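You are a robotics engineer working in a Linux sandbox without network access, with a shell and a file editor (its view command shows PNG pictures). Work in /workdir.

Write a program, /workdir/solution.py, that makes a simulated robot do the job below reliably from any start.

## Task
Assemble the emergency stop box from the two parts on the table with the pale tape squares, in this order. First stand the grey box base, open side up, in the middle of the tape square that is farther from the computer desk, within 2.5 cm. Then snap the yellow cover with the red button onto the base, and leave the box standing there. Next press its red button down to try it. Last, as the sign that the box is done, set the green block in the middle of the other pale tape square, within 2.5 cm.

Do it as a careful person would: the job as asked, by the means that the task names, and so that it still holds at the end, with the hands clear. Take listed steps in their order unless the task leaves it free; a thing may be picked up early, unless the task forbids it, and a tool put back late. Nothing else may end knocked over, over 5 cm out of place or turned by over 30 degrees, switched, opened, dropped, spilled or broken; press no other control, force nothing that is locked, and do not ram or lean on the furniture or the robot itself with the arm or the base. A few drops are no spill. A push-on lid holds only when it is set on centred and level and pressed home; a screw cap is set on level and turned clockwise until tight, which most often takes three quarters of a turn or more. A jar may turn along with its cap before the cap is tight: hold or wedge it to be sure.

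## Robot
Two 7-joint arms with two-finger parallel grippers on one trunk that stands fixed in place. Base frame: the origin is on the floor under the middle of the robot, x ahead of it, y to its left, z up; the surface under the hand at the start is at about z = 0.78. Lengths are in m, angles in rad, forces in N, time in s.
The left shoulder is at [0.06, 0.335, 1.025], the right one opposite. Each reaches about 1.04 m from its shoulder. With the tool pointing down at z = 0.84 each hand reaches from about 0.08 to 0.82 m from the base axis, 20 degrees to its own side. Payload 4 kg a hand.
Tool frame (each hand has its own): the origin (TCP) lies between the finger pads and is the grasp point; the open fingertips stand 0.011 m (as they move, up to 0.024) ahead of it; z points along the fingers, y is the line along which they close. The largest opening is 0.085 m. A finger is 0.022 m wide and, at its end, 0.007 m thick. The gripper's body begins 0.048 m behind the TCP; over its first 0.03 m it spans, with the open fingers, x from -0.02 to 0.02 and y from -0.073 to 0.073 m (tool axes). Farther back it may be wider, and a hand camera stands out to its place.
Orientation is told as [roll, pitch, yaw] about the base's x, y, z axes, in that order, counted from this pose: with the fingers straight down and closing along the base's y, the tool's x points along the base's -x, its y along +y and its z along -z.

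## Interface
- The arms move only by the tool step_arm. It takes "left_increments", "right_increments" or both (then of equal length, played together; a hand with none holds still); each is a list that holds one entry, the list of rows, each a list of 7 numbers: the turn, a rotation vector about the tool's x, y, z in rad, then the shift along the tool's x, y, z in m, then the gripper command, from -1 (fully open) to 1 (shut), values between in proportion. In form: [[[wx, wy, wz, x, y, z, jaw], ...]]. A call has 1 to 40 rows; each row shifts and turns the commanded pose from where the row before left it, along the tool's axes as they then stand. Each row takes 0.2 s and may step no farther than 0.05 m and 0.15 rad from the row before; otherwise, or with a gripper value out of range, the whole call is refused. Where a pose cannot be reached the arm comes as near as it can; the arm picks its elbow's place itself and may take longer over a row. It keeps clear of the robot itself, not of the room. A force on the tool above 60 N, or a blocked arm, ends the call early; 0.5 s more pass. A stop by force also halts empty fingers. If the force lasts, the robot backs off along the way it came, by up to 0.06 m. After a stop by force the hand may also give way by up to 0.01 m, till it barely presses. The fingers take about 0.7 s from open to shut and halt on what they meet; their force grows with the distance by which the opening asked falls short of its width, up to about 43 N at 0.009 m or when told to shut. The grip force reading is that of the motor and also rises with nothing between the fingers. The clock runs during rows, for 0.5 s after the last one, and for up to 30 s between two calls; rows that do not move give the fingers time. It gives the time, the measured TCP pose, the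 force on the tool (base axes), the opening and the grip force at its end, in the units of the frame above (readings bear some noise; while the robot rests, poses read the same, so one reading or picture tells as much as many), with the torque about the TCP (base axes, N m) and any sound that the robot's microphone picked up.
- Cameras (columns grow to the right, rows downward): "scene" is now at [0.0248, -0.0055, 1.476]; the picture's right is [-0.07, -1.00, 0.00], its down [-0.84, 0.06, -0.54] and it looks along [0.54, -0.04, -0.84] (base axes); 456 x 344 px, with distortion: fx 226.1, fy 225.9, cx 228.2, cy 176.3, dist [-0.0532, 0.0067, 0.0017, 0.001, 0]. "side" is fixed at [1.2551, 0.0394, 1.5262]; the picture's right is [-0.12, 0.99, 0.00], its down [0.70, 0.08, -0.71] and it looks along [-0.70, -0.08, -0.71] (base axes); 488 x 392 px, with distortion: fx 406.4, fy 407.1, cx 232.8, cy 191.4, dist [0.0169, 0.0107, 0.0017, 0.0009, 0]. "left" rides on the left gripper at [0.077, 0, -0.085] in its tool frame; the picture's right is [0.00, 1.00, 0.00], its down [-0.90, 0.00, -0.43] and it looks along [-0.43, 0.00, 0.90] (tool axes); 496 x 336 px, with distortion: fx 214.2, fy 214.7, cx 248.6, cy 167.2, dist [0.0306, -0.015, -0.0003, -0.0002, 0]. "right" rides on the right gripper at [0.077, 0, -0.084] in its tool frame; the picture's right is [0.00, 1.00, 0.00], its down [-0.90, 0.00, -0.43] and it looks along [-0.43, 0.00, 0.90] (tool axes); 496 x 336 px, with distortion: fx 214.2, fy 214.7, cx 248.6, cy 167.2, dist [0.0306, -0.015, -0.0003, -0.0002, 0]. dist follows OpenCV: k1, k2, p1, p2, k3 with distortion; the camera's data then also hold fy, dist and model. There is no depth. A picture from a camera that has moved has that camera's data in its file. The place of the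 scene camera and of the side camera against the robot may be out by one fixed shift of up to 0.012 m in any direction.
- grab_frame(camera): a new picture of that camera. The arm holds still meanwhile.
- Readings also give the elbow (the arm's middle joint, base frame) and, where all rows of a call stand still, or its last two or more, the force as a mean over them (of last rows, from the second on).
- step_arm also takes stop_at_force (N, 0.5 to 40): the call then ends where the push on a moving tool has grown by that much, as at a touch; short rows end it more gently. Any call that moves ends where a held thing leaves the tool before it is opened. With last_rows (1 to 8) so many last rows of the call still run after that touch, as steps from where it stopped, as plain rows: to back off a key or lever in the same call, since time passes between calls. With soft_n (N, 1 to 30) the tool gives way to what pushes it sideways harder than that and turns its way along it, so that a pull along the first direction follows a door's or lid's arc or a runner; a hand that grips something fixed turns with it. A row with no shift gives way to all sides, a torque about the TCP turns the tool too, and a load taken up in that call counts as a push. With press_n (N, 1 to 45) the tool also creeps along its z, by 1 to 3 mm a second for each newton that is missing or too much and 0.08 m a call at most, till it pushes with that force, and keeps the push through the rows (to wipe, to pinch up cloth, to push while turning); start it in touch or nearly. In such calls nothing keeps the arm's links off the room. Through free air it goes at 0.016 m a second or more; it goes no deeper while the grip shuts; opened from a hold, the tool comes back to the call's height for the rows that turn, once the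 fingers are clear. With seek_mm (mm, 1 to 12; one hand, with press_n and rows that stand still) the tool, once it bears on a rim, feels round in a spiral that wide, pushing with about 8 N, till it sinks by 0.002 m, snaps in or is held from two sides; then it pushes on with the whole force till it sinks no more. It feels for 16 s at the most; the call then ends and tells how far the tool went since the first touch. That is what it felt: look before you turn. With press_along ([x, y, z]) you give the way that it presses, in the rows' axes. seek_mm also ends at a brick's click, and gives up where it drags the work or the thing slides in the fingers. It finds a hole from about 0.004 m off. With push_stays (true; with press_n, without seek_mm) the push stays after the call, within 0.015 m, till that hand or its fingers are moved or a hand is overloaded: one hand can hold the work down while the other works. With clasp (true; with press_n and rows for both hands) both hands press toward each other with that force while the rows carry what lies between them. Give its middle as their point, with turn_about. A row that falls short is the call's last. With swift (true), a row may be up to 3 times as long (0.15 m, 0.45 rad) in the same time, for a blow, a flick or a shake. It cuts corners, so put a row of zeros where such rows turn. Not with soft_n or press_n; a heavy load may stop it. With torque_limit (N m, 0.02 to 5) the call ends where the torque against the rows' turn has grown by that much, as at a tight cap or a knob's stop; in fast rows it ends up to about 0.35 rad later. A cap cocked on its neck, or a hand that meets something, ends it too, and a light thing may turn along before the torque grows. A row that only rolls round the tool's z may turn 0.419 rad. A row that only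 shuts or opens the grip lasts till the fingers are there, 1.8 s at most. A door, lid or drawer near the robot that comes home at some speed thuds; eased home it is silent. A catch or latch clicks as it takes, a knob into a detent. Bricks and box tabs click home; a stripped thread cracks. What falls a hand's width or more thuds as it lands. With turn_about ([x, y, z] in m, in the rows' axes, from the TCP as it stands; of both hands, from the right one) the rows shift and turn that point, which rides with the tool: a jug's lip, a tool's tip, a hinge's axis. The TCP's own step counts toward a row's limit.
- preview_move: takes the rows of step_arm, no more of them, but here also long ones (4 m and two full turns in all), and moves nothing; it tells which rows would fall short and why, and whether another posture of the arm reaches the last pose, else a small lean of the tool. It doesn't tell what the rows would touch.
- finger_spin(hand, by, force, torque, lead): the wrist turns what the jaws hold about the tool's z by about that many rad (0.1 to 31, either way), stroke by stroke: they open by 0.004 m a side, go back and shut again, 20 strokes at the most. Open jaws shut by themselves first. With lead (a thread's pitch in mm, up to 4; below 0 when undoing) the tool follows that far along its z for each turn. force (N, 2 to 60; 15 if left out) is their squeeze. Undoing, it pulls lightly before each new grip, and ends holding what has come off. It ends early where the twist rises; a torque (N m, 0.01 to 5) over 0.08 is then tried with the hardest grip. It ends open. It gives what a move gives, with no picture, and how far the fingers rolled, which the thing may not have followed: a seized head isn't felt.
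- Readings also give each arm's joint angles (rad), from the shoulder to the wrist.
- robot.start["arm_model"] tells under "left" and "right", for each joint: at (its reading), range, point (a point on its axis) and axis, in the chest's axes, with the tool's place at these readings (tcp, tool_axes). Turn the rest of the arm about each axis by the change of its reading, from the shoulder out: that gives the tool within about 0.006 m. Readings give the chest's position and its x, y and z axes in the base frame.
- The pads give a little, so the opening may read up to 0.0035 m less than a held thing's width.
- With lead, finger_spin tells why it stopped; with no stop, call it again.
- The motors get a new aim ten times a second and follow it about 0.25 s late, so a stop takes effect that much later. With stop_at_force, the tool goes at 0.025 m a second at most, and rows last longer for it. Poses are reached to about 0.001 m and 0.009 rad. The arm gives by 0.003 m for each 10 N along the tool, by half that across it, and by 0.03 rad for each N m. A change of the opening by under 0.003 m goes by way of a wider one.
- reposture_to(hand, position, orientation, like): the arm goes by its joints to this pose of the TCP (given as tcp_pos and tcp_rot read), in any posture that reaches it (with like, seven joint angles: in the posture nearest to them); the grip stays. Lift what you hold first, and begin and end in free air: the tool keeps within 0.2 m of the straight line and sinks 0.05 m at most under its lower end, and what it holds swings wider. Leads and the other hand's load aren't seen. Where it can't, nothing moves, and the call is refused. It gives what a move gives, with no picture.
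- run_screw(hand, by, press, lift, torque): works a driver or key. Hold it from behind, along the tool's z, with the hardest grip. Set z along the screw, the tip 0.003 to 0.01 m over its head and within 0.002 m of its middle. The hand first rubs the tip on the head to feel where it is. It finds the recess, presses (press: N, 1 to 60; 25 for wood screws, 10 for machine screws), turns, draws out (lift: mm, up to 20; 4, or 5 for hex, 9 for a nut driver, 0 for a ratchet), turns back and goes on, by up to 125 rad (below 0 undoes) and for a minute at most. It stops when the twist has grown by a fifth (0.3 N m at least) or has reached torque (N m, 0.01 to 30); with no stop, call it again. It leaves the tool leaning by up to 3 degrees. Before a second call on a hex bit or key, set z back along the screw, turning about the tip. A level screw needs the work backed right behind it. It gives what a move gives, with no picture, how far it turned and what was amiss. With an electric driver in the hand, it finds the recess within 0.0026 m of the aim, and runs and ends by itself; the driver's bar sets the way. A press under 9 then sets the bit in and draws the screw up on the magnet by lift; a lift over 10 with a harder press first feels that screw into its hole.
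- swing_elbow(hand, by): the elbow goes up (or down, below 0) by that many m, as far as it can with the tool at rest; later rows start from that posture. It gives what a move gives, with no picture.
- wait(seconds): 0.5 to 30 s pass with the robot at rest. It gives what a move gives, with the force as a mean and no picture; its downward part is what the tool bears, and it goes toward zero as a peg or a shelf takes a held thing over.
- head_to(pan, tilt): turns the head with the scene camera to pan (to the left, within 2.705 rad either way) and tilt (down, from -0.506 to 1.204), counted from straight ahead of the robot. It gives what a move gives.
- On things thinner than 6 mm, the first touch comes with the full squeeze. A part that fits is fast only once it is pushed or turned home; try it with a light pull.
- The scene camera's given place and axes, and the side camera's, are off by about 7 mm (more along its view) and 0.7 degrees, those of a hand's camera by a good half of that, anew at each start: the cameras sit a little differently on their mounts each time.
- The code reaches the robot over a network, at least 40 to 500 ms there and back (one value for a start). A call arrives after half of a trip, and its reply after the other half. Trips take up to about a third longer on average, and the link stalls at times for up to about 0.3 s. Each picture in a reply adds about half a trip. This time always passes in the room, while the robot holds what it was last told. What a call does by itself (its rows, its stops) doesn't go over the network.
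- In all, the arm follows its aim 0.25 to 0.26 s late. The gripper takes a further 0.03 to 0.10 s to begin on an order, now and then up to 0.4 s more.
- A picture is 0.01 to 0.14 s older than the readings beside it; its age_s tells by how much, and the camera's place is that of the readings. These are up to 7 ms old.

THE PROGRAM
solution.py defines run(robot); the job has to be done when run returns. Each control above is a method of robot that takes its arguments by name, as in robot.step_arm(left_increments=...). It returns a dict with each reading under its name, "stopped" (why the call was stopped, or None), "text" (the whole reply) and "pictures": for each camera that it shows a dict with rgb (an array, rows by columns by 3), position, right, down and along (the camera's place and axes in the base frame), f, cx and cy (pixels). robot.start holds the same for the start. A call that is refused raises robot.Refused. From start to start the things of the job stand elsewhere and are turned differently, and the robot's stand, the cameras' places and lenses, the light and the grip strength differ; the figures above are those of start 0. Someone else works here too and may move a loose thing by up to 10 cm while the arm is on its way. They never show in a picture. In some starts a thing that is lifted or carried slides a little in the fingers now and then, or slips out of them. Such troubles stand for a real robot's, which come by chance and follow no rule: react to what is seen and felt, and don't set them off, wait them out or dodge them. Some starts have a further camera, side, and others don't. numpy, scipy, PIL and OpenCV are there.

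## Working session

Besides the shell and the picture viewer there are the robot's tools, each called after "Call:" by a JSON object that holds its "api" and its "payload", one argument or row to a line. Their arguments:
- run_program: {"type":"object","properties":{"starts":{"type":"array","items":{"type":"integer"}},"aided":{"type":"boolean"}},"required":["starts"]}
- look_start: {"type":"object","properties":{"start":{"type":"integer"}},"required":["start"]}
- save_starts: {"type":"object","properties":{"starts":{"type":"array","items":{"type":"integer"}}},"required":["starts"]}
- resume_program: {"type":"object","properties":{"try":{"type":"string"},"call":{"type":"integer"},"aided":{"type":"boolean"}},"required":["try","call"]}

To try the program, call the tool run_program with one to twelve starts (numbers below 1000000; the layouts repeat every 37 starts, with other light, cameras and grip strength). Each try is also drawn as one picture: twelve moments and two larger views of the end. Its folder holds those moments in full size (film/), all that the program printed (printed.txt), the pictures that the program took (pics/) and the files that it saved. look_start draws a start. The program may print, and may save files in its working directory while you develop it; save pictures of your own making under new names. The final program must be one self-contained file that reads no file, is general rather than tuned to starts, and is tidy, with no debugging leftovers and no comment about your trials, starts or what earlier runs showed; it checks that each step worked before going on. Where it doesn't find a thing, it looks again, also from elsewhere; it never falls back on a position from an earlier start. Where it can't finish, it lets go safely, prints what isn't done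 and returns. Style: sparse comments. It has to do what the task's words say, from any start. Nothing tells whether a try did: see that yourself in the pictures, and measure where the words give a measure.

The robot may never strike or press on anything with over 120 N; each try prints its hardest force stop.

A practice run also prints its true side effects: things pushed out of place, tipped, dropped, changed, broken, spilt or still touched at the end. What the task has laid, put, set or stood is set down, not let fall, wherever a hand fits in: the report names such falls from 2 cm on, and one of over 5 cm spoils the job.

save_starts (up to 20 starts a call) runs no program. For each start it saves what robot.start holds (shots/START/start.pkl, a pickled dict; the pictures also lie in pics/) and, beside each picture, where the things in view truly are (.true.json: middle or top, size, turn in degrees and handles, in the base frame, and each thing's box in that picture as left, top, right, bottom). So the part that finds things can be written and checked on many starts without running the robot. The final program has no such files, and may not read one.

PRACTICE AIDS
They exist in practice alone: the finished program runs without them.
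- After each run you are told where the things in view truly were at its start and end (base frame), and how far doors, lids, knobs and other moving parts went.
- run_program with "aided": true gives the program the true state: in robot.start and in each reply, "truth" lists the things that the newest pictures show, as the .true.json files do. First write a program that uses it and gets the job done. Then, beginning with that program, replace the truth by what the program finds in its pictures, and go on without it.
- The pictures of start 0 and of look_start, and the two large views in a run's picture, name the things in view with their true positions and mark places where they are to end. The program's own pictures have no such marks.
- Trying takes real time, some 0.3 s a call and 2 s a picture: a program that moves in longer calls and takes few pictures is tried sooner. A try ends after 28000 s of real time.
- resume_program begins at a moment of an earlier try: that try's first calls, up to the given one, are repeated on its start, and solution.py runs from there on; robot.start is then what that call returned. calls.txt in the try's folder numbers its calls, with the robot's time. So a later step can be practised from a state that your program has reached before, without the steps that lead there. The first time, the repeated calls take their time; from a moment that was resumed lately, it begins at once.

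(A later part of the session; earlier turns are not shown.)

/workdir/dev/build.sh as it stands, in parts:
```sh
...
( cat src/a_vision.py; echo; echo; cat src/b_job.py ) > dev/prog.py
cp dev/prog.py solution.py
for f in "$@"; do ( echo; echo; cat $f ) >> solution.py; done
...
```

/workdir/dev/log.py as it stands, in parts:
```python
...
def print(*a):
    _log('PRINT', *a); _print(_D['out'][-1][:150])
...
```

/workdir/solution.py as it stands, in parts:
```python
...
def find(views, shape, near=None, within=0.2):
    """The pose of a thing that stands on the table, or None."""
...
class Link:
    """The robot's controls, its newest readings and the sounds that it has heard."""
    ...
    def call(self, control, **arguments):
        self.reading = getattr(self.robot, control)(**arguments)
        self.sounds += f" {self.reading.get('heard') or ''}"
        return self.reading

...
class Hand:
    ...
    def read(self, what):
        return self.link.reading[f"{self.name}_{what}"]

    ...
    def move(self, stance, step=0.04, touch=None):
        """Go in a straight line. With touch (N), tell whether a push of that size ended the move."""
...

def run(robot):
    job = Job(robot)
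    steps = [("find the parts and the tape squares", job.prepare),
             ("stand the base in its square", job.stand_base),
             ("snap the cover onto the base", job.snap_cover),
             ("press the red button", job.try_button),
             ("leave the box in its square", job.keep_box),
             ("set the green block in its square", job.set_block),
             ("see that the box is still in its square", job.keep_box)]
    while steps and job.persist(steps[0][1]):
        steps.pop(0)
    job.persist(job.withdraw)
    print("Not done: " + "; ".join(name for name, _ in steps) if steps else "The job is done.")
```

```bash
cd /workdir; cp solution.py dev/final_ec1d.py
python3 - <<'E'
src=open('dev/final_ec1d.py').read()
head=src[:src.index("def run(robot):")]
probe='''
def run(robot):
    def show(tag, r):
        t = r.get("truth")
        items = t if isinstance(t, list) else (t or {})
        s = str(items)
        i = s.find("contact actuator")
        print(tag, s[max(i - 20, 0):i + 260] if i >= 0 else "actuator not listed")
    show("start", robot.start)
    for cam in ("scene", "side", "left", "right"):
        try:
            show(cam, robot.grab_frame(camera=cam))
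        except robot.Refused as e:
            print(cam, e)
    link = Link(robot)
    link.call("wait", seconds=0.5)
    hand = Hand(link, "left")
    s0 = np.array(hand.stance)
    for d in ((0, 0, 0.03), (-0.04, 0.02, 0.03), (-0.08, 0.04, 0.02), (-0.08, 0.08, 0.0), (-0.12, 0.0, 0.0), (-0.12, 0.1, 0.05)):
        s = s0.copy()
        s[:3] += d
        hand.move(s)
        show(d, robot.grab_frame(camera="left"))
'''
open('solution.py','w').write(head+probe)
E
sed -n 663,680p dev/final_ec1d.py
```

```text
class Hand:
    UPPER_ARM, FOREARM, WRIST = 0.421, 0.314, 0.31
    ELBOW_UP = [-0.2, 0.3, 0.1, 1.4, 0.0, 1.45, 0.33]

    def __init__(self, link, name):
        self.link, self.name = link, name
        self.side = 1 if name == "left" else -1
        self.shoulder = np.array([0.06, 0.335 * self.side, 1.025])
        self.parking = np.array([0.48, 0.46 * self.side, 1.08, 0, 0])
        picture = link.reading["pictures"][name]
        camera = frame(picture["position"], np.c_[picture["right"], picture["down"], picture["along"]])
        self.mount = np.linalg.inv(self.tool) @ camera
        self.calibrated, self.wood = False, None
        self.jaw, self.grip = -1.0, None
        self.stuck, self.missed = False, []

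    def read(self, what):
        return self.link.reading[f"{self.name}_{what}"]
```

Call:
{"api": "resume_program", "payload": {
  "try": "028_start408",
  "call": 157,
  "aided": true
}}

```text
start 408: the program crashed; ended at 190 s after 5 calls; force stops 0; side effects: none; picture: runs/029_start408/film.png
truly, at the start (base frame, m): switch box base middle [0.626, -0.081, 0.802], turned 74.0 degrees; near tape square top [0.731, -0.213, 0.78], turned 0.0 degrees; red stop button middle [0.57, -0.27, 0.845], slid to 0.0 (shut 0.0, open 0.004); green wooden block middle [0.884, 0.136, 0.797], turned -9.0 degrees; far tape square top [0.568, 0.095, 0.78], turned 0.0 degrees; switch box cover middle [0.57, -0.27, 0.803], turned 0.0 degrees; contact actuator middle [0.626, -0.081, 0.808], slid to -0.0 (shut 0.0, open 0.004); orange wooden block middle [0.527, -0.606, 0.802], turned -7.0 degrees; white wooden block middle [0.591, -0.604, 0.802], turned 5.0 degrees
truly, at the end (base frame, m): switch box base middle [0.732, -0.211, 0.802], turned 69.0 degrees; red stop button middle [0.727, -0.21, 0.864], slid to 0.0 (shut 0.0, open 0.004); green wooden block middle [0.884, 0.136, 0.797], turned -9.0 degrees; far tape square top [0.568, 0.095, 0.78], turned 0.0 degrees; switch box cover middle [0.727, -0.21, 0.822], turned 68.0 degrees; target sheet middle [0.824, -0.085, 0.78]; yellow wooden block middle [0.76, -0.515, 0.797], turned 22.0 degrees; pendant enabling bar middle [0.93, -0.51, 0.835], slid to -0.0 (shut 0.0, open 0.002); blue wooden block middle [0.985, 0.079, 0.937], turned -1.0 degrees; red wooden block middle [0.985, 0.079, 0.902], turned -6.0 degrees; red wooden block middle [0.984, 0.079, 0.867], turned -8.0 degrees; red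 wooden block middle [0.985, 0.079, 0.832], turned -5.0 degrees; plain wooden block middle [0.985, 0.079, 0.797], turned -9.0 degrees; pendant store key middle [1.05, -0.435, 0.833], slid to -0.0 (shut 0.0, open 0.002); white wooden block middle [0.591, -0.604, 0.802], turned 5.0 degrees; pendant speed key middle [1.028, -0.467, 0.833], slid to -0.0 (shut 0.0, open 0.002)
truly, parts that move: red stop button slides from 0 (shut) to 4 (open) mm: 0 at the start, 0 to 0 on the way, 0 at the end; contact actuator slides from 0 (shut) to 4 (open) mm: -0 at the start, -0 to -0 on the way, -0 at the end; pendant enabling bar slides from 0 (shut) to 2 (open) mm: -0 at the start, -0 to -0 on the way, -0 at the end; pendant store key slides from 0 (shut) to 2 (open) mm: -0 at the start, -0 to -0 on the way, -0 at the end; pendant speed key slides from 0 (shut) to 2 (open) mm: -0 at the start, -0 to -0 on the way, -0 at the end
start  0.844]}, {'name': 'contact actuator', 'centre': [0.732, -0.211, 0.808], 'moves': 'slides', 'axis': [0.0, 0.0, -1.0], 'now': -0.0, 'shut_open': [0.0, 0.004]}, {'name': 'target sheet', 'centre': [0.824, -0.085, 0.78], 'corners': [[0.899, -0.011, 0.78], [0.749, -0.011, 0.78], [0.74
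scene  0.844]}, {'name': 'contact actuator', 'centre': [0.732, -0.211, 0.808], 'moves': 'slides', 'axis': [0.0, 0.0, -1.0], 'now': -0.0, 'shut_open': [0.0, 0.004]}, {'name': 'target sheet', 'centre': [0.824, -0.085, 0.78], 'corners': [[0.899, -0.011, 0.78], [0.749, -0.011, 0.78], [0.74
side  0.844]}, {'name': 'contact actuator', 'centre': [0.732, -0.211, 0.808], 'moves': 'slides', 'axis': [0.0, 0.0, -1.0], 'now': -0.0, 'shut_open': [0.0, 0.004]}, {'name': 'target sheet', 'centre': [0.824, -0.085, 0.78], 'corners': [[0.899, -0.011, 0.78], [0.749, -0.011, 0.78], [0.74
left  0.844]}, {'name': 'contact actuator', 'centre': [0.732, -0.211, 0.808], 'moves': 'slides', 'axis': [0.0, 0.0, -1.0], 'now': -0.0, 'shut_open': [0.0, 0.004]}, {'name': 'target sheet', 'centre': [0.824, -0.085, 0.78], 'corners': [[0.899, -0.011, 0.78], [0.749, -0.011, 0.78], [0.74
right actuator not listed
Traceback (most recent call last):
  File "solution.py", line 1337, in run
    hand = Hand(link, "left")
  File "solution.py", line 672, in __init__
    picture = link.reading["pictures"][name]
              ~~~~~~~~~~~~~~~~~~~~~~~~^^^^^^
KeyError: 'left'
```

```bash
cd /workdir; cp dev/final_ec1d.py solution.py; md5sum solution.py; ls runs/029_start408 runs/029_start408/pics runs/029_start408/film; cat runs/029_start408/calls.txt | tail -22; sed -n 1,22p solution.py; sed -n 88,138p solution.py; sed -n 1108,1128p solution.py; sed -n 805,816p solution.py
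```

```text
ec1d8915576dd2fabac8806160e3338f  solution.py
runs/029_start408:
calls.txt
film
film.png
pics
printed.txt
solution.py

runs/029_start408/film:
00_0s.png
01_21s.png
02_33s.png
03_53s.png
04_66s.png
05_85s.png
06_96s.png
07_113s.png
08_126s.png
09_152s.png
10_171s.png
11_190s.png

runs/029_start408/pics:
185_scene.json
185_scene.png
186_side.json
186_side.png
187_left.json
187_left.png
188_right.json
188_right.png
141 165.5 s step_arm
142 166.2 s step_arm
143 167.8 s step_arm
144 170.7 s step_arm
145 173.8 s step_arm
146 174.9 s wait
147 175.7 s step_arm
148 176.8 s wait
149 177.7 s step_arm
150 178.7 s step_arm
151 180.0 s step_arm
152 181.1 s wait
153 181.2 s grab_frame
154 181.8 s preview_move
155 185.9 s step_arm
156 186.0 s preview_move
157 188.4 s step_arm
158 188.4 s grab_frame
159 188.5 s grab_frame
160 188.7 s grab_frame
161 188.8 s grab_frame
162 189.9 s wait
"""Assemble the emergency stop box, try its button, and set the green block as the sign."""
import itertools
from contextlib import suppress
from dataclasses import dataclass

import cv2
import numpy as np
from scipy import ndimage
from scipy.optimize import least_squares
from scipy.spatial.transform import Rotation

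TABLE = 0.78
AREA = (0.30, 1.14, -0.62, 0.62)
RIM = 0.019
UP = np.array([0.0, 0.0, 1.0])
FINGERS_DOWN = np.diag([-1.0, 1.0, -1.0])
WIDE_OPEN = 0.085
CARRY = 0.018  # height of a load's foot on its way
OVER_SEAT = 0.04  # height over its seat at which the cover clears the base's arches


# Geometry. Poses are 4 x 4 matrices; a thing's origin is the middle of its foot.
# The things: convex coloured parts, and four screw holes as fine marks.

def cuboid(a, b, low, high, bevel=0.0):
    corners = [(a - bevel, b), (a, b - bevel)]
    return np.array([(i * x, j * y, z) for x, y in corners for i in (-1, 1) for j in (-1, 1) for z in (low, high)])


def circle(radius, z):
    t = np.linspace(0, 2 * np.pi, 16, endpoint=False)
    return np.c_[radius * np.cos(t), radius * np.sin(t), np.full(16, z)]


def arch(y):
    t = np.linspace(0, np.pi, 9)
    return np.c_[0.025 * np.cos(t), np.full(9, y), RIM + 0.025 * np.sin(t)]


def screw_holes(z):
    return np.array([(i * 0.0283, j * 0.0392, z) for i in (-1, 1) for j in (-1, 1)])


@dataclass(eq=False)
class Shape:
    name: str
    parts: list
    solids: list  # upright boxes: half width, half length, height
    period: float
    marks: np.ndarray = None

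    @property
    def middle(self):
        return self.solids[0][2] / 2


def cover_shape(name, z):
    parts = [("yellow", cuboid(0.038, 0.049, z, z + 0.038, 0.003)),
             ("red", np.vstack([circle(0.016, z + 0.044), circle(0.02, z + 0.081), circle(0.017, z + 0.084)]))]
    if z:
        parts.insert(0, ("grey", cuboid(0.038, 0.049, 0, z, 0.003)))
    return Shape(name, parts, [(0.038, 0.049, z + 0.042), (0.02, 0.02, z + 0.084)], np.pi, screw_holes(z + 0.041))


BASE = Shape("base", [("grey", cuboid(0.038, 0.049, 0, RIM, 0.003)), ("grey", arch(0.049)), ("grey", arch(-0.049))],
             [(0.038, 0.049, 0.044)], np.pi, screw_holes(RIM))
COVER = cover_shape("cover", 0.0)
BOX = cover_shape("box", RIM)
BLOCK = Shape("green block", [("green", cuboid(0.0175, 0.0175, 0, 0.035))], [(0.0175, 0.0175, 0.035)], np.pi / 2)
TOWER = Shape("tower", [("tower", cuboid(0.0175, 0.0175, 0.035, 0.175))], [(0.023, 0.023, 0.18)], np.pi / 2)
BUTTON_TOP = RIM + 0.084


    def inspect(self, hand):
        """See how the load now sits in the fingers."""
        grip, view = hand.grip, hand.look()
        hold = fit_held(view, grip.shape, grip.hold)
        if hold is None or not grip.widths[0] < hand.opening < grip.widths[1]:
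            raise Mishap(f"the {grip.shape.name} is not held as it should be")
        grip.hold = hold
        return view

    def has_snapped(self, hand):
        return hand.grip.shape is COVER and "snap" in self.link.sounds

    def release(self, hand):
        shape, pose = hand.grip.shape, grounded(hand.load_pose)
        if self.has_snapped(hand):
            shape, pose, self.parts = BOX, self.things.pop(BASE), [BOX]
        self.things[shape], hand.grip = pose, None
        hand.draw_back()
        self.measure(hand.look(), shape)

    def place(self, hand, goal):
        self.set_jaw(WIDE_OPEN)

    def ease_off(self):
        for _ in range(5):
            push = self.link.call("wait", seconds=0.5)[f"{self.name}_wrist_force"][2]
            if push < 2:
                return
            self.move(raised(self.stance, min(push / 2000, 0.008)))

    def look(self):
        return View(self.link.picture(self.name), self)
```

View /workdir/runs/029_start408/film.png

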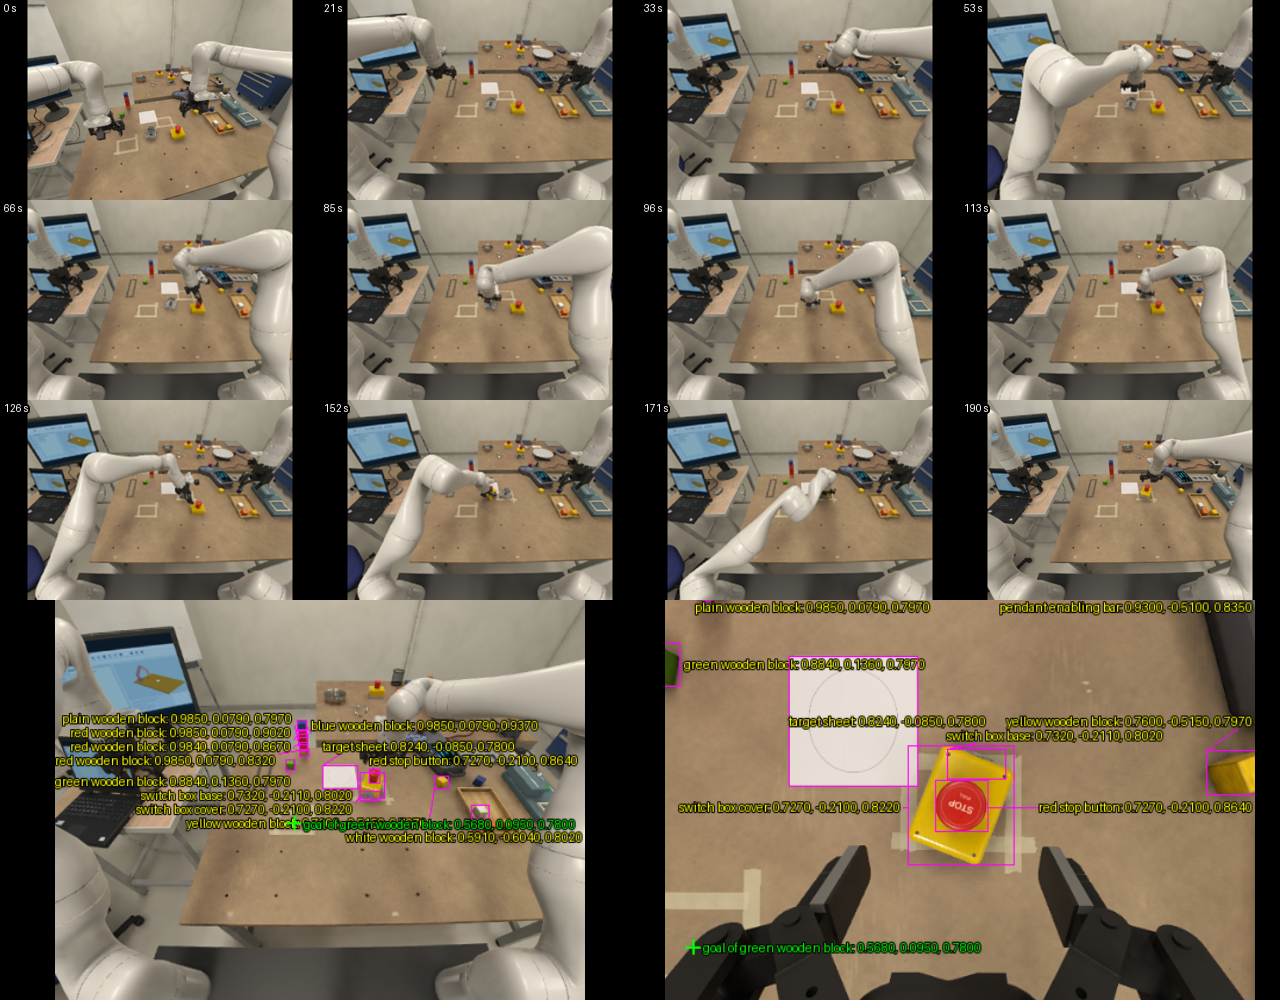

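```bash
cd /workdir; python3 - <<'E'
src=open('dev/final_ec1d.py').read()
probe='''

_run = run


def run(robot):
    state = {"last": None}

    def show(tag, r):
        t = {x["name"]: x for x in (r.get("truth") or [])}
        a, b = t.get("contact actuator"), t.get("red stop button")
        c, d = t.get("switch box cover"), t.get("switch box base")
        if b and b["centre"][2] > 0.855 and d and abs(b["centre"][0] - d["centre"][0]) + abs(b["centre"][1] - d["centre"][1]) < 0.02:
            print(tag, r.get("time_s"), "button", b["now"], "actuator", a["now"] if a else "not listed",
                  "cover", c["centre"] if c else None, "base", d["centre"])

    class Spy:
        start, Refused = robot.start, robot.Refused

        def __getattr__(self, name):
            def call(**k):
                r = getattr(robot, name)(**k)
                if r.get("heard"):
                    print("heard", r.get("time_s"), r["heard"])
                if name == "grab_frame":
                    show(k["camera"], r)
                return r
            return call

    spy = Spy()
    _run(spy)
    for cam in ("scene", "side"):
        with suppress(robot.Refused):
            spy.grab_frame(camera=cam)
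'''
open('solution.py','w').write(src+probe)
E
```

```text
(no output)
```

Call:
{"api": "run_program", "payload": {
  "starts": [408,402],
  "aided": true
}}

```text
start 408: the program ran to its end; ended at 269 s after 214 calls; force stops 0; side effects: none; picture: runs/030_start408/film.png
truly, at the start (base frame, m): switch box base middle [0.626, -0.081, 0.802], turned 74.0 degrees; near tape square top [0.731, -0.213, 0.78], turned 0.0 degrees; red stop button middle [0.57, -0.27, 0.845], slid to 0.0 (shut 0.0, open 0.004); green wooden block middle [0.884, 0.136, 0.797], turned -9.0 degrees; far tape square top [0.568, 0.095, 0.78], turned 0.0 degrees; switch box cover middle [0.57, -0.27, 0.803], turned 0.0 degrees; contact actuator middle [0.626, -0.081, 0.808], slid to -0.0 (shut 0.0, open 0.004); orange wooden block middle [0.527, -0.606, 0.802], turned -7.0 degrees; white wooden block middle [0.591, -0.604, 0.802], turned 5.0 degrees
truly, at the end (base frame, m): switch box base middle [0.731, -0.212, 0.802], turned 68.0 degrees; red stop button middle [0.731, -0.212, 0.859], slid to 0.0045 (shut 0.0, open 0.004); green wooden block middle [0.567, 0.096, 0.797], turned -60.0 degrees; far tape square top [0.568, 0.095, 0.78], turned 0.0 degrees; orange wooden block middle [0.527, -0.606, 0.802], turned -7.0 degrees; white wooden block middle [0.591, -0.604, 0.802], turned 5.0 degrees; yellow wooden block middle [0.525, -0.676, 0.802], turned 4.0 degrees; block tray middle [0.605, -0.64, 0.793], turned 0.0 degrees; yellow wooden block middle [0.76, -0.515, 0.797], turned 22.0 degrees; switch box cover middle [0.731, -0.212, 0.822], turned 67.0 degrees
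truly, parts that move: red stop button slides from 0 (shut) to 4 (open) mm: 0 at the start, 0 to 4.5 on the way, 4.5 at the end; contact actuator slides from 0 (shut) to 4 (open) mm: -0 at the start, -0 to -0 on the way, -0 at the end; pendant enabling bar slides from 0 (shut) to 2 (open) mm: -0 at the start, -0 to -0 on the way, -0 at the end; pendant store key slides from 0 (shut) to 2 (open) mm: -0 at the start, -0 to -0 on the way, -0 at the end; pendant speed key slides from 0 (shut) to 2 (open) mm: -0 at the start, -0 to -0 on the way, -0 at the end
left None button 0.0 actuator -0.0 cover [0.73, -0.211, 0.862] base [0.73, -0.211, 0.802]
heard 178.2 snap
left None button 0.0 actuator -0.0 cover [0.729, -0.212, 0.822] base [0.729, -0.212, 0.802]
right None button 0.0 actuator not listed cover [0.729, -0.212, 0.822] base [0.729, -0.212, 0.802]
heard 204.7 click
right None button 0.0045 actuator not listed cover [0.731, -0.212, 0.822] base [0.731, -0.212, 0.802]
left None button 0.0045 actuator not listed cover [0.731, -0.212, 0.822] base [0.731, -0.212, 0.802]
left None button 0.0045 actuator not listed cover None base [0.731, -0.212, 0.802]
left None button 0.0045 actuator not listed cover None base [0.731, -0.212, 0.802]
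left None button 0.0045 actuator not listed cover None base [0.731, -0.212, 0.802]
left None button 0.0045 actuator not listed cover [0.731, -0.212, 0.822] base [0.731, -0.212, 0.802]
left None button 0.0045 actuator not listed cover [0.731, -0.212, 0.822] base [0.731, -0.212, 0.802]
right None button 0.0045 actuator not listed cover [0.731, -0.212, 0.822] base [0.731, -0.212, 0.802]
The job is done.
scene None button 0.0045 actuator not listed cover [0.731, -0.212, 0.822] base [0.731, -0.212, 0.802]
side None button 0.0045 actuator not listed cover [0.731, -0.212, 0.822] base [0.731, -0.212, 0.802]

start 402: the program ran to its end; ended at 289 s after 202 calls; force stops 0; side effects: none; picture: runs/030_start402/film.png
truly, at the start (base frame, m): switch box base middle [0.581, 0.218, 0.802], turned -95.0 degrees; near tape square top [0.831, -0.113, 0.78], turned 0.0 degrees; red stop button middle [0.67, -0.17, 0.845], slid to 0.0 (shut 0.0, open 0.004); green wooden block middle [0.706, 0.14, 0.797], turned -160.0 degrees; far tape square top [0.668, 0.195, 0.78], turned 0.0 degrees; contact actuator middle [0.581, 0.218, 0.808], slid to -0.0 (shut 0.0, open 0.004); switch box cover middle [0.67, -0.17, 0.803], turned 0.0 degrees
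truly, at the end (base frame, m): switch box base middle [0.831, -0.112, 0.802], turned -90.0 degrees; red stop button middle [0.831, -0.112, 0.859], slid to 0.0044 (shut 0.0, open 0.004); green wooden block middle [0.667, 0.197, 0.797], turned 135.0 degrees; far tape square top [0.668, 0.195, 0.78], turned 0.0 degrees; orange wooden block middle [0.627, -0.506, 0.802], turned -7.0 degrees; yellow wooden block middle [0.625, -0.576, 0.802], turned 4.0 degrees; white wooden block middle [0.691, -0.504, 0.802], turned 5.0 degrees; block tray middle [0.705, -0.54, 0.793], turned 0.0 degrees
truly, parts that move: red stop button slides from 0 (shut) to 4 (open) mm: 0 at the start, 0 to 4.5 on the way, 4.4 at the end; contact actuator slides from 0 (shut) to 4 (open) mm: -0 at the start, -0 to 3.5 on the way, 3.4 at the end; pendant enabling bar slides from 0 (shut) to 2 (open) mm: -0 at the start, -0 to -0 on the way, -0 at the end
right None button 0.0 actuator -0.0 cover [0.829, -0.113, 0.862] base [0.828, -0.112, 0.802]
heard 201.5 snap
right None button 0.0 actuator -0.0 cover [0.829, -0.113, 0.822] base [0.829, -0.113, 0.802]
right None button 0.0 actuator -0.0 cover [0.829, -0.113, 0.822] base [0.829, -0.113, 0.802]
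heard 222.7 click
right None button 0.0044 actuator 0.0034 cover [0.831, -0.112, 0.822] base [0.831, -0.112, 0.802]
left None button 0.0044 actuator not listed cover [0.831, -0.112, 0.822] base [0.831, -0.112, 0.802]
left None button 0.0044 actuator not listed cover [0.831, -0.112, 0.822] base [0.831, -0.112, 0.802]
left None button 0.0044 actuator not listed cover [0.831, -0.112, 0.822] base [0.831, -0.112, 0.802]
left None button 0.0044 actuator not listed cover [0.831, -0.112, 0.822] base [0.831, -0.112, 0.802]
left None button 0.0044 actuator not listed cover [0.831, -0.112, 0.822] base [0.831, -0.112, 0.802]
right None button 0.0044 actuator not listed cover [0.831, -0.112, 0.822] base [0.831, -0.112, 0.802]
The job is done.
scene None button 0.0044 actuator not listed cover None base [0.831, -0.112, 0.802]
side None button 0.0044 actuator not listed cover None base [0.831, -0.112, 0.802]
```

```bash
cd /workdir; cp dev/final_ec1d.py solution.py; md5sum solution.py
```

```text
ec1d8915576dd2fabac8806160e3338f  solution.py
```

Call:
{"api": "run_program", "payload": {
  "starts": [414,415,416,417,418,419,420,421,422,423,424,426]
}}

```text
start 414: the program ran to its end; ended at 274 s after 193 calls; force stops 0; side effects: none; picture: runs/031_start414/film.png
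truly, at the start (base frame, m): switch box base middle [0.617, 0.162, 0.802], turned -122.0 degrees; near tape square top [0.781, -0.063, 0.78], turned 0.0 degrees; red stop button middle [0.62, -0.12, 0.845], slid to 0.0 (shut 0.0, open 0.004); green wooden block middle [0.876, 0.338, 0.797], turned 26.0 degrees; far tape square top [0.618, 0.245, 0.78], turned 0.0 degrees; contact actuator middle [0.617, 0.162, 0.808], slid to -0.0 (shut 0.0, open 0.004); switch box cover middle [0.62, -0.12, 0.803], turned 0.0 degrees
truly, at the end (base frame, m): switch box base middle [0.778, -0.057, 0.802], turned -135.0 degrees; near tape square top [0.781, -0.063, 0.78], turned 0.0 degrees; red stop button middle [0.778, -0.057, 0.859], slid to 0.0044 (shut 0.0, open 0.004); green wooden block middle [0.62, 0.246, 0.797], turned 15.0 degrees; far tape square top [0.618, 0.245, 0.78], turned 0.0 degrees; orange wooden block middle [0.577, -0.456, 0.802], turned -7.0 degrees; yellow wooden block middle [0.575, -0.526, 0.802], turned 4.0 degrees; white wooden block middle [0.641, -0.454, 0.802], turned 5.0 degrees; block tray middle [0.655, -0.49, 0.793], turned 0.0 degrees; blue wooden block middle [0.815, -0.535, 0.797], turned 40.0 degrees; yellow wooden block middle [0.81, -0.365, 0.797], turned 22.0 degrees
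truly, parts that move: red stop button slides from 0 (shut) to 4 (open) mm: 0 at the start, 0 to 4.5 on the way, 4.4 at the end; contact actuator slides from 0 (shut) to 4 (open) mm: -0 at the start, -0 to -0 on the way, -0 at the end; pendant enabling bar slides from 0 (shut) to 2 (open) mm: -0 at the start, -0 to -0 on the way, -0 at the end
The job is done.

start 415: the program ran to its end; ended at 269 s after 225 calls; force stops 0; side effects: none; picture: runs/031_start415/film.png
truly, at the start (base frame, m): switch box base middle [0.73, 0.063, 0.802], turned 163.0 degrees; near tape square top [0.781, -0.163, 0.78], turned 0.0 degrees; red stop button middle [0.62, -0.22, 0.845], slid to 0.0 (shut 0.0, open 0.004); green wooden block middle [0.851, 0.221, 0.797], turned -17.0 degrees; far tape square top [0.618, 0.145, 0.78], turned 0.0 degrees; switch box cover middle [0.62, -0.22, 0.803], turned 0.0 degrees; contact actuator middle [0.73, 0.063, 0.808], slid to -0.0 (shut 0.0, open 0.004); blue wooden block middle [0.917, 0.272, 0.937], turned -1.0 degrees; red wooden block middle [0.917, 0.272, 0.902], turned -6.0 degrees; red wooden block middle [0.916, 0.272, 0.867], turned -8.0 degrees
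truly, at the end (base frame, m): switch box base middle [0.781, -0.158, 0.802], turned 120.0 degrees; near tape square top [0.781, -0.163, 0.78], turned 0.0 degrees; red stop button middle [0.781, -0.158, 0.859], slid to 0.0044 (shut 0.0, open 0.004); green wooden block middle [0.619, 0.147, 0.797], turned 15.0 degrees; far tape square top [0.618, 0.145, 0.78], turned 0.0 degrees; orange wooden block middle [0.577, -0.556, 0.802], turned -7.0 degrees; white wooden block middle [0.641, -0.554, 0.802], turned 5.0 degrees; yellow wooden block middle [0.575, -0.626, 0.802], turned 4.0 degrees; block tray middle [0.655, -0.59, 0.793], turned 0.0 degrees; yellow wooden block middle [0.81, -0.465, 0.797], turned 22.0 degrees
truly, parts that move: red stop button slides from 0 (shut) to 4 (open) mm: 0 at the start, 0 to 4.5 on the way, 4.4 at the end; contact actuator slides from 0 (shut) to 4 (open) mm: -0 at the start, -0 to 3.5 on the way, 3.4 at the end; pendant stop button slides from 0 (shut) to 4 (open) mm: 0 at the start, 0 to 0 on the way, 0 at the end; pendant enabling bar slides from 0 (shut) to 2 (open) mm: -0 at the start, -0 to -0 on the way, -0 at the end
Trying again: the cover has slid in the fingers
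The job is done.

start 416: the program ran to its end; ended at 671 s after 479 calls; force stops 0; side effects: none; picture: runs/031_start416/film.png
truly, at the start (base frame, m): switch box base middle [0.875, -0.115, 0.802], turned -47.0 degrees; near tape square top [0.781, -0.063, 0.78], turned 0.0 degrees; red stop button middle [0.62, -0.12, 0.845], slid to 0.0 (shut 0.0, open 0.004); green wooden block middle [0.725, 0.189, 0.797], turned 164.0 degrees; far tape square top [0.618, 0.245, 0.78], turned 0.0 degrees; switch box cover middle [0.62, -0.12, 0.803], turned 0.0 degrees; orange wooden block middle [0.577, -0.456, 0.802], turned -7.0 degrees; white wooden block middle [0.641, -0.454, 0.802], turned 5.0 degrees; yellow wooden block middle [0.575, -0.526, 0.802], turned 4.0 degrees; block tray middle [0.655, -0.49, 0.793], turned 0.0 degrees; yellow wooden block middle [0.81, -0.365, 0.797], turned 22.0 degrees
truly, at the end (base frame, m): switch box base middle [0.78, -0.058, 0.802], turned -127.0 degrees; near tape square top [0.781, -0.063, 0.78], turned 0.0 degrees; red stop button middle [0.78, -0.058, 0.859], slid to 0.0045 (shut 0.0, open 0.004); green wooden block middle [0.62, 0.248, 0.797], turned -150.0 degrees; far tape square top [0.618, 0.245, 0.78], turned 0.0 degrees; orange wooden block middle [0.577, -0.456, 0.802], turned -7.0 degrees; yellow wooden block middle [0.575, -0.526, 0.802], turned 4.0 degrees; white wooden block middle [0.641, -0.454, 0.802], turned 5.0 degrees; block tray middle [0.655, -0.49, 0.793], turned 0.0 degrees; blue wooden block middle [0.815, -0.535, 0.797], turned 40.0 degrees; yellow wooden block middle [0.81, -0.365, 0.797], turned 22.0 degrees
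truly, parts that move: red stop button slides from 0 (shut) to 4 (open) mm: 0 at the start, 0 to 4.5 on the way, 4.5 at the end; contact actuator slides from 0 (shut) to 4 (open) mm: -0 at the start, -0 to -0 on the way, -0 at the end; pendant enabling bar slides from 0 (shut) to 2 (open) mm: -0 at the start, -0 to -0 on the way, -0 at the end; pendant speed key slides from 0 (shut) to 2 (open) mm: -0 at the start, -0 to -0 on the way, -0 at the end; pendant home key slides from 0 (shut) to 2 (open) mm: -0 at the start, -0 to -0 on the way, -0 at the end; pendant reset key slides from 0 (shut) to 2 (open) mm: -0 at the start, -0 to -0 on the way, -0 at the end
Trying again: the cover has slid in the fingers
Trying again: the cover is not held as it should be
Trying again: the cover has slid in the fingers
Trying again: the cover is not held as it should be
Trying again: the cover has slid in the fingers
The job is done.

start 417: the program ran to its end; ended at 356 s after 248 calls; force stops 0; side effects: none; picture: runs/031_start417/film.png
truly, at the start (base frame, m): switch box base middle [0.727, 0.186, 0.802], turned 107.0 degrees; near tape square top [0.831, -0.063, 0.78], turned 0.0 degrees; red stop button middle [0.67, -0.12, 0.845], slid to 0.0 (shut 0.0, open 0.004); green wooden block middle [0.706, 0.335, 0.797], turned -75.0 degrees; far tape square top [0.668, 0.245, 0.78], turned 0.0 degrees; contact actuator middle [0.727, 0.186, 0.808], slid to -0.0 (shut 0.0, open 0.004); switch box cover middle [0.67, -0.12, 0.803], turned 0.0 degrees
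truly, at the end (base frame, m): switch box base middle [0.829, -0.058, 0.802], turned 113.0 degrees; near tape square top [0.831, -0.063, 0.78], turned 0.0 degrees; red stop button middle [0.829, -0.058, 0.859], slid to 0.0044 (shut 0.0, open 0.004); green wooden block middle [0.671, 0.245, 0.797], turned -60.0 degrees; far tape square top [0.668, 0.245, 0.78], turned 0.0 degrees; orange wooden block middle [0.627, -0.456, 0.802], turned -7.0 degrees; yellow wooden block middle [0.625, -0.526, 0.802], turned 4.0 degrees; white wooden block middle [0.691, -0.454, 0.802], turned 5.0 degrees; block tray middle [0.705, -0.49, 0.793], turned 0.0 degrees
truly, parts that move: red stop button slides from 0 (shut) to 4 (open) mm: 0 at the start, 0 to 4.5 on the way, 4.4 at the end; contact actuator slides from 0 (shut) to 4 (open) mm: -0 at the start, -0 to 3.5 on the way, 3.4 at the end; pendant enabling bar slides from 0 (shut) to 2 (open) mm: -0 at the start, -0 to -0 on the way, -0 at the end
Trying again: the base is not held as it should be
Trying again: the cover has slid in the fingers
The job is done.

start 418: the program ran to its end; ended at 318 s after 214 calls; force stops 0; side effects: none; picture: runs/031_start418/film.png
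truly, at the start (base frame, m): switch box base middle [0.819, 0.254, 0.802], turned -81.0 degrees; near tape square top [0.831, -0.063, 0.78], turned 0.0 degrees; red stop button middle [0.67, -0.12, 0.845], slid to 0.0 (shut 0.0, open 0.004); green wooden block middle [0.592, 0.173, 0.797], turned 17.0 degrees; far tape square top [0.668, 0.245, 0.78], turned 0.0 degrees; switch box cover middle [0.67, -0.12, 0.803], turned 0.0 degrees; contact actuator middle [0.819, 0.254, 0.808], slid to -0.0 (shut 0.0, open 0.004)
truly, at the end (base frame, m): switch box base middle [0.83, -0.056, 0.802], turned -97.0 degrees; near tape square top [0.831, -0.063, 0.78], turned 0.0 degrees; red stop button middle [0.83, -0.056, 0.859], slid to 0.0045 (shut 0.0, open 0.004); green wooden block middle [0.668, 0.248, 0.797], turned 30.0 degrees; far tape square top [0.668, 0.245, 0.78], turned 0.0 degrees; orange wooden block middle [0.627, -0.456, 0.802], turned -7.0 degrees; yellow wooden block middle [0.625, -0.526, 0.802], turned 4.0 degrees; white wooden block middle [0.691, -0.454, 0.802], turned 5.0 degrees; block tray middle [0.705, -0.49, 0.793], turned 0.0 degrees
truly, parts that move: red stop button slides from 0 (shut) to 4 (open) mm: 0 at the start, 0 to 4.5 on the way, 4.5 at the end; contact actuator slides from 0 (shut) to 4 (open) mm: -0 at the start, -0 to 3.5 on the way, 3.4 at the end
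Trying again: the fingers met something on their way to the base
The job is done.

start 419: the program ran to its end; ended at 259 s after 193 calls; force stops 0; side effects: none; picture: runs/031_start419/film.png
truly, at the start (base frame, m): switch box base middle [0.597, 0.052, 0.802], turned 14.0 degrees; near tape square top [0.831, -0.113, 0.78], turned 0.0 degrees; red stop button middle [0.67, -0.17, 0.845], slid to 0.0 (shut 0.0, open 0.004); green wooden block middle [0.853, 0.19, 0.797], turned -82.0 degrees; far tape square top [0.668, 0.195, 0.78], turned 0.0 degrees; contact actuator middle [0.597, 0.052, 0.808], slid to -0.0 (shut 0.0, open 0.004)
truly, at the end (base frame, m): switch box base middle [0.83, -0.109, 0.802], turned -90.0 degrees; near tape square top [0.831, -0.113, 0.78], turned 0.0 degrees; red stop button middle [0.83, -0.109, 0.859], slid to 0.0045 (shut 0.0, open 0.004); green wooden block middle [0.67, 0.195, 0.797], turned -135.0 degrees; far tape square top [0.668, 0.195, 0.78], turned 0.0 degrees; orange wooden block middle [0.627, -0.506, 0.802], turned -7.0 degrees; yellow wooden block middle [0.625, -0.576, 0.802], turned 4.0 degrees; white wooden block middle [0.691, -0.504, 0.802], turned 5.0 degrees; block tray middle [0.705, -0.54, 0.793], turned 0.0 degrees
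truly, parts that move: red stop button slides from 0 (shut) to 4 (open) mm: 0 at the start, 0 to 4.5 on the way, 4.5 at the end; contact actuator slides from 0 (shut) to 4 (open) mm: -0 at the start, -0 to 3.5 on the way, 3.4 at the end
The job is done.

start 420: the program ran to its end; ended at 326 s after 217 calls; force stops 0; side effects: none; picture: runs/031_start420/film.png
truly, at the start (base frame, m): switch box base middle [0.552, 0.058, 0.802], turned 132.0 degrees; near tape square top [0.781, -0.113, 0.78], turned 0.0 degrees; red stop button middle [0.62, -0.17, 0.845], slid to 0.0 (shut 0.0, open 0.004); green wooden block middle [0.944, 0.209, 0.797], turned 43.0 degrees; far tape square top [0.618, 0.195, 0.78], turned 0.0 degrees; contact actuator middle [0.552, 0.058, 0.808], slid to -0.0 (shut 0.0, open 0.004); switch box cover middle [0.62, -0.17, 0.803], turned 0.0 degrees
truly, at the end (base frame, m): switch box base middle [0.78, -0.111, 0.802], turned 90.0 degrees; near tape square top [0.781, -0.113, 0.78], turned 0.0 degrees; red stop button middle [0.78, -0.111, 0.859], slid to 0.0044 (shut 0.0, open 0.004); green wooden block middle [0.62, 0.197, 0.797], turned -11.0 degrees; far tape square top [0.618, 0.195, 0.78], turned 0.0 degrees; orange wooden block middle [0.577, -0.506, 0.802], turned -7.0 degrees; yellow wooden block middle [0.575, -0.576, 0.802], turned 4.0 degrees; white wooden block middle [0.641, -0.504, 0.802], turned 5.0 degrees; block tray middle [0.655, -0.54, 0.793], turned 0.0 degrees; yellow wooden block middle [0.81, -0.415, 0.797], turned 22.0 degrees
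truly, parts that move: red stop button slides from 0 (shut) to 4 (open) mm: 0 at the start, 0 to 4.5 on the way, 4.4 at the end; contact actuator slides from 0 (shut) to 4 (open) mm: -0 at the start, -0 to 3.5 on the way, 3.4 at the end; pendant enabling bar slides from 0 (shut) to 2 (open) mm: -0 at the start, -0 to -0 on the way, -0 at the end; pendant store key slides from 0 (shut) to 2 (open) mm: -0 at the start, -0 to -0 on the way, -0 at the end; pendant speed key slides from 0 (shut) to 2 (open) mm: -0 at the start, -0 to -0 on the way, -0 at the end
Trying again: the cover has slid in the fingers
The job is done.

start 421: the program ran to its end; ended at 401 s after 306 calls; force stops 0; side effects: none; picture: runs/031_start421/film.png
truly, at the start (base frame, m): switch box base middle [0.628, 0.039, 0.802], turned 160.0 degrees; near tape square top [0.881, -0.113, 0.78], turned 0.0 degrees; red stop button middle [0.72, -0.17, 0.845], slid to 0.0 (shut 0.0, open 0.004); green wooden block middle [0.903, 0.185, 0.797], turned -53.0 degrees; far tape square top [0.718, 0.195, 0.78], turned 0.0 degrees; switch box cover middle [0.72, -0.17, 0.803], turned 0.0 degrees
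truly, at the end (base frame, m): switch box base middle [0.877, -0.11, 0.802], turned 121.0 degrees; near tape square top [0.881, -0.113, 0.78], turned 0.0 degrees; red stop button middle [0.877, -0.11, 0.859], slid to 0.0045 (shut 0.0, open 0.004); green wooden block middle [0.718, 0.197, 0.797], turned -45.0 degrees; far tape square top [0.718, 0.195, 0.78], turned 0.0 degrees; orange wooden block middle [0.677, -0.506, 0.802], turned -7.0 degrees; yellow wooden block middle [0.675, -0.576, 0.802], turned 4.0 degrees; white wooden block middle [0.741, -0.504, 0.802], turned 5.0 degrees; block tray middle [0.755, -0.54, 0.793], turned 0.0 degrees
truly, parts that move: red stop button slides from 0 (shut) to 4 (open) mm: 0 at the start, 0 to 4.5 on the way, 4.5 at the end; contact actuator slides from 0 (shut) to 4 (open) mm: -0 at the start, -0 to 3.5 on the way, 3.4 at the end; pendant enabling bar slides from 0 (shut) to 2 (open) mm: -0 at the start, -0 to -0 on the way, -0 at the end; pendant speed key slides from 0 (shut) to 2 (open) mm: -0 at the start, -0 to -0 on the way, -0 at the end; pendant home key slides from 0 (shut) to 2 (open) mm: -0 at the start, -0 to -0 on the way, -0 at the end; pendant reset key slides from 0 (shut) to 2 (open) mm: -0 at the start, -0 to -0 on the way, -0 at the end; pendant stop button slides from 0 (shut) to 4 (open) mm: 0 at the start, 0 to 0 on the way, 0 at the end
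Trying again: the cover has slid in the fingers
The job is done.

start 422: the program ran to its end; ended at 265 s after 188 calls; force stops 0; side effects: none; picture: runs/031_start422/film.png
truly, at the start (base frame, m): switch box base middle [0.672, 0.092, 0.802], turned 157.0 degrees; near tape square top [0.831, -0.063, 0.78], turned 0.0 degrees; red stop button middle [0.67, -0.12, 0.845], slid to 0.0 (shut 0.0, open 0.004); green wooden block middle [0.805, 0.285, 0.797], turned 161.0 degrees; far tape square top [0.668, 0.245, 0.78], turned 0.0 degrees; switch box cover middle [0.67, -0.12, 0.803], turned 0.0 degrees; contact actuator middle [0.672, 0.092, 0.808], slid to -0.0 (shut 0.0, open 0.004)
truly, at the end (base frame, m): switch box base middle [0.83, -0.058, 0.802], turned 90.0 degrees; near tape square top [0.831, -0.063, 0.78], turned 0.0 degrees; red stop button middle [0.83, -0.058, 0.859], slid to 0.0044 (shut 0.0, open 0.004); green wooden block middle [0.67, 0.246, 0.797], turned -150.0 degrees; far tape square top [0.668, 0.245, 0.78], turned 0.0 degrees; orange wooden block middle [0.627, -0.456, 0.802], turned -7.0 degrees; yellow wooden block middle [0.625, -0.526, 0.802], turned 4.0 degrees; white wooden block middle [0.691, -0.454, 0.802], turned 5.0 degrees; block tray middle [0.705, -0.49, 0.793], turned 0.0 degrees
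truly, parts that move: red stop button slides from 0 (shut) to 4 (open) mm: 0 at the start, 0 to 4.5 on the way, 4.4 at the end; contact actuator slides from 0 (shut) to 4 (open) mm: -0 at the start, -0 to 3.5 on the way, 3.4 at the end
The job is done.

start 423: the program ran to its end; ended at 326 s after 270 calls; force stops 0; side effects: none; picture: runs/031_start423/film.png
truly, at the start (base frame, m): switch box base middle [0.712, -0.076, 0.802], turned -4.0 degrees; near tape square top [0.831, -0.163, 0.78], turned 0.0 degrees; red stop button middle [0.67, -0.22, 0.845], slid to 0.0 (shut 0.0, open 0.004); green wooden block middle [0.841, 0.178, 0.797], turned 85.0 degrees; far tape square top [0.668, 0.145, 0.78], turned 0.0 degrees; switch box cover middle [0.67, -0.22, 0.803], turned 0.0 degrees
truly, at the end (base frame, m): switch box base middle [0.827, -0.161, 0.802], turned -90.0 degrees; near tape square top [0.831, -0.163, 0.78], turned 0.0 degrees; red stop button middle [0.827, -0.161, 0.859], slid to 0.0044 (shut 0.0, open 0.004); green wooden block middle [0.666, 0.145, 0.797], turned 106.0 degrees; far tape square top [0.668, 0.145, 0.78], turned 0.0 degrees; orange wooden block middle [0.627, -0.556, 0.802], turned -7.0 degrees; yellow wooden block middle [0.625, -0.626, 0.802], turned 4.0 degrees; white wooden block middle [0.691, -0.554, 0.802], turned 5.0 degrees; block tray middle [0.705, -0.59, 0.793], turned 0.0 degrees
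truly, parts that move: red stop button slides from 0 (shut) to 4 (open) mm: 0 at the start, 0 to 4.5 on the way, 4.4 at the end; contact actuator slides from 0 (shut) to 4 (open) mm: -0 at the start, -0 to 3.5 on the way, 3.4 at the end; pendant enabling bar slides from 0 (shut) to 2 (open) mm: -0 at the start, -0 to -0 on the way, -0 at the end; pendant speed key slides from 0 (shut) to 2 (open) mm: -0 at the start, -0 to -0 on the way, -0 at the end
Trying again: the base is not held as it should be
Trying again: the base is not held as it should be
Trying again: the cover has slid in the fingers
The job is done.

start 424: the program ran to its end; ended at 316 s after 248 calls; force stops 0; side effects: none; picture: runs/031_start424/film.png
truly, at the start (base frame, m): switch box base middle [0.849, 0.1, 0.802], turned -71.0 degrees; near tape square top [0.781, -0.163, 0.78], turned 0.0 degrees; red stop button middle [0.62, -0.22, 0.845], slid to 0.0 (shut 0.0, open 0.004); green wooden block middle [0.758, 0.006, 0.797], turned -43.0 degrees; far tape square top [0.618, 0.145, 0.78], turned 0.0 degrees; switch box cover middle [0.62, -0.22, 0.803], turned 0.0 degrees
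truly, at the end (base frame, m): switch box base middle [0.782, -0.159, 0.802], turned -113.0 degrees; near tape square top [0.781, -0.163, 0.78], turned 0.0 degrees; red stop button middle [0.782, -0.159, 0.859], slid to 0.0044 (shut 0.0, open 0.004); green wooden block middle [0.62, 0.147, 0.797], turned 15.0 degrees; far tape square top [0.618, 0.145, 0.78], turned 0.0 degrees; orange wooden block middle [0.577, -0.556, 0.802], turned -7.0 degrees; white wooden block middle [0.641, -0.554, 0.802], turned 5.0 degrees; yellow wooden block middle [0.575, -0.626, 0.802], turned 4.0 degrees; block tray middle [0.655, -0.59, 0.793], turned 0.0 degrees; yellow wooden block middle [0.81, -0.465, 0.797], turned 22.0 degrees
truly, parts that move: red stop button slides from 0 (shut) to 4 (open) mm: 0 at the start, 0 to 4.5 on the way, 4.4 at the end; contact actuator slides from 0 (shut) to 4 (open) mm: -0 at the start, -0 to 3.5 on the way, 3.4 at the end; pendant enabling bar slides from 0 (shut) to 2 (open) mm: -0 at the start, -0 to -0 on the way, -0 at the end
The job is done.

start 426: the program ran to its end; ended at 254 s after 195 calls; force stops 0; side effects: none; picture: runs/031_start426/film.png
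truly, at the start (base frame, m): switch box base middle [0.575, 0.143, 0.802], turned 159.0 degrees; near tape square top [0.831, -0.063, 0.78], turned 0.0 degrees; red stop button middle [0.67, -0.12, 0.845], slid to 0.0 (shut 0.0, open 0.004); green wooden block middle [0.759, 0.169, 0.797], turned -33.0 degrees; far tape square top [0.668, 0.245, 0.78], turned 0.0 degrees; contact actuator middle [0.575, 0.143, 0.808], slid to -0.0 (shut 0.0, open 0.004); switch box cover middle [0.67, -0.12, 0.803], turned 0.0 degrees
truly, at the end (base frame, m): switch box base middle [0.831, -0.06, 0.802], turned 113.0 degrees; near tape square top [0.831, -0.063, 0.78], turned 0.0 degrees; red stop button middle [0.831, -0.06, 0.859], slid to 0.0044 (shut 0.0, open 0.004); green wooden block middle [0.668, 0.249, 0.797], turned -44.0 degrees; far tape square top [0.668, 0.245, 0.78], turned 0.0 degrees; orange wooden block middle [0.627, -0.456, 0.802], turned -7.0 degrees; yellow wooden block middle [0.625, -0.526, 0.802], turned 4.0 degrees; white wooden block middle [0.691, -0.454, 0.802], turned 5.0 degrees; block tray middle [0.705, -0.49, 0.793], turned 0.0 degrees
truly, parts that move: red stop button slides from 0 (shut) to 4 (open) mm: 0 at the start, 0 to 4.5 on the way, 4.4 at the end; contact actuator slides from 0 (shut) to 4 (open) mm: -0 at the start, -0 to 3.5 on the way, 3.4 at the end; pendant enabling bar slides from 0 (shut) to 2 (open) mm: -0 at the start, -0 to -0 on the way, -0 at the end
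Trying again: the base is not between the fingers
The job is done.
```

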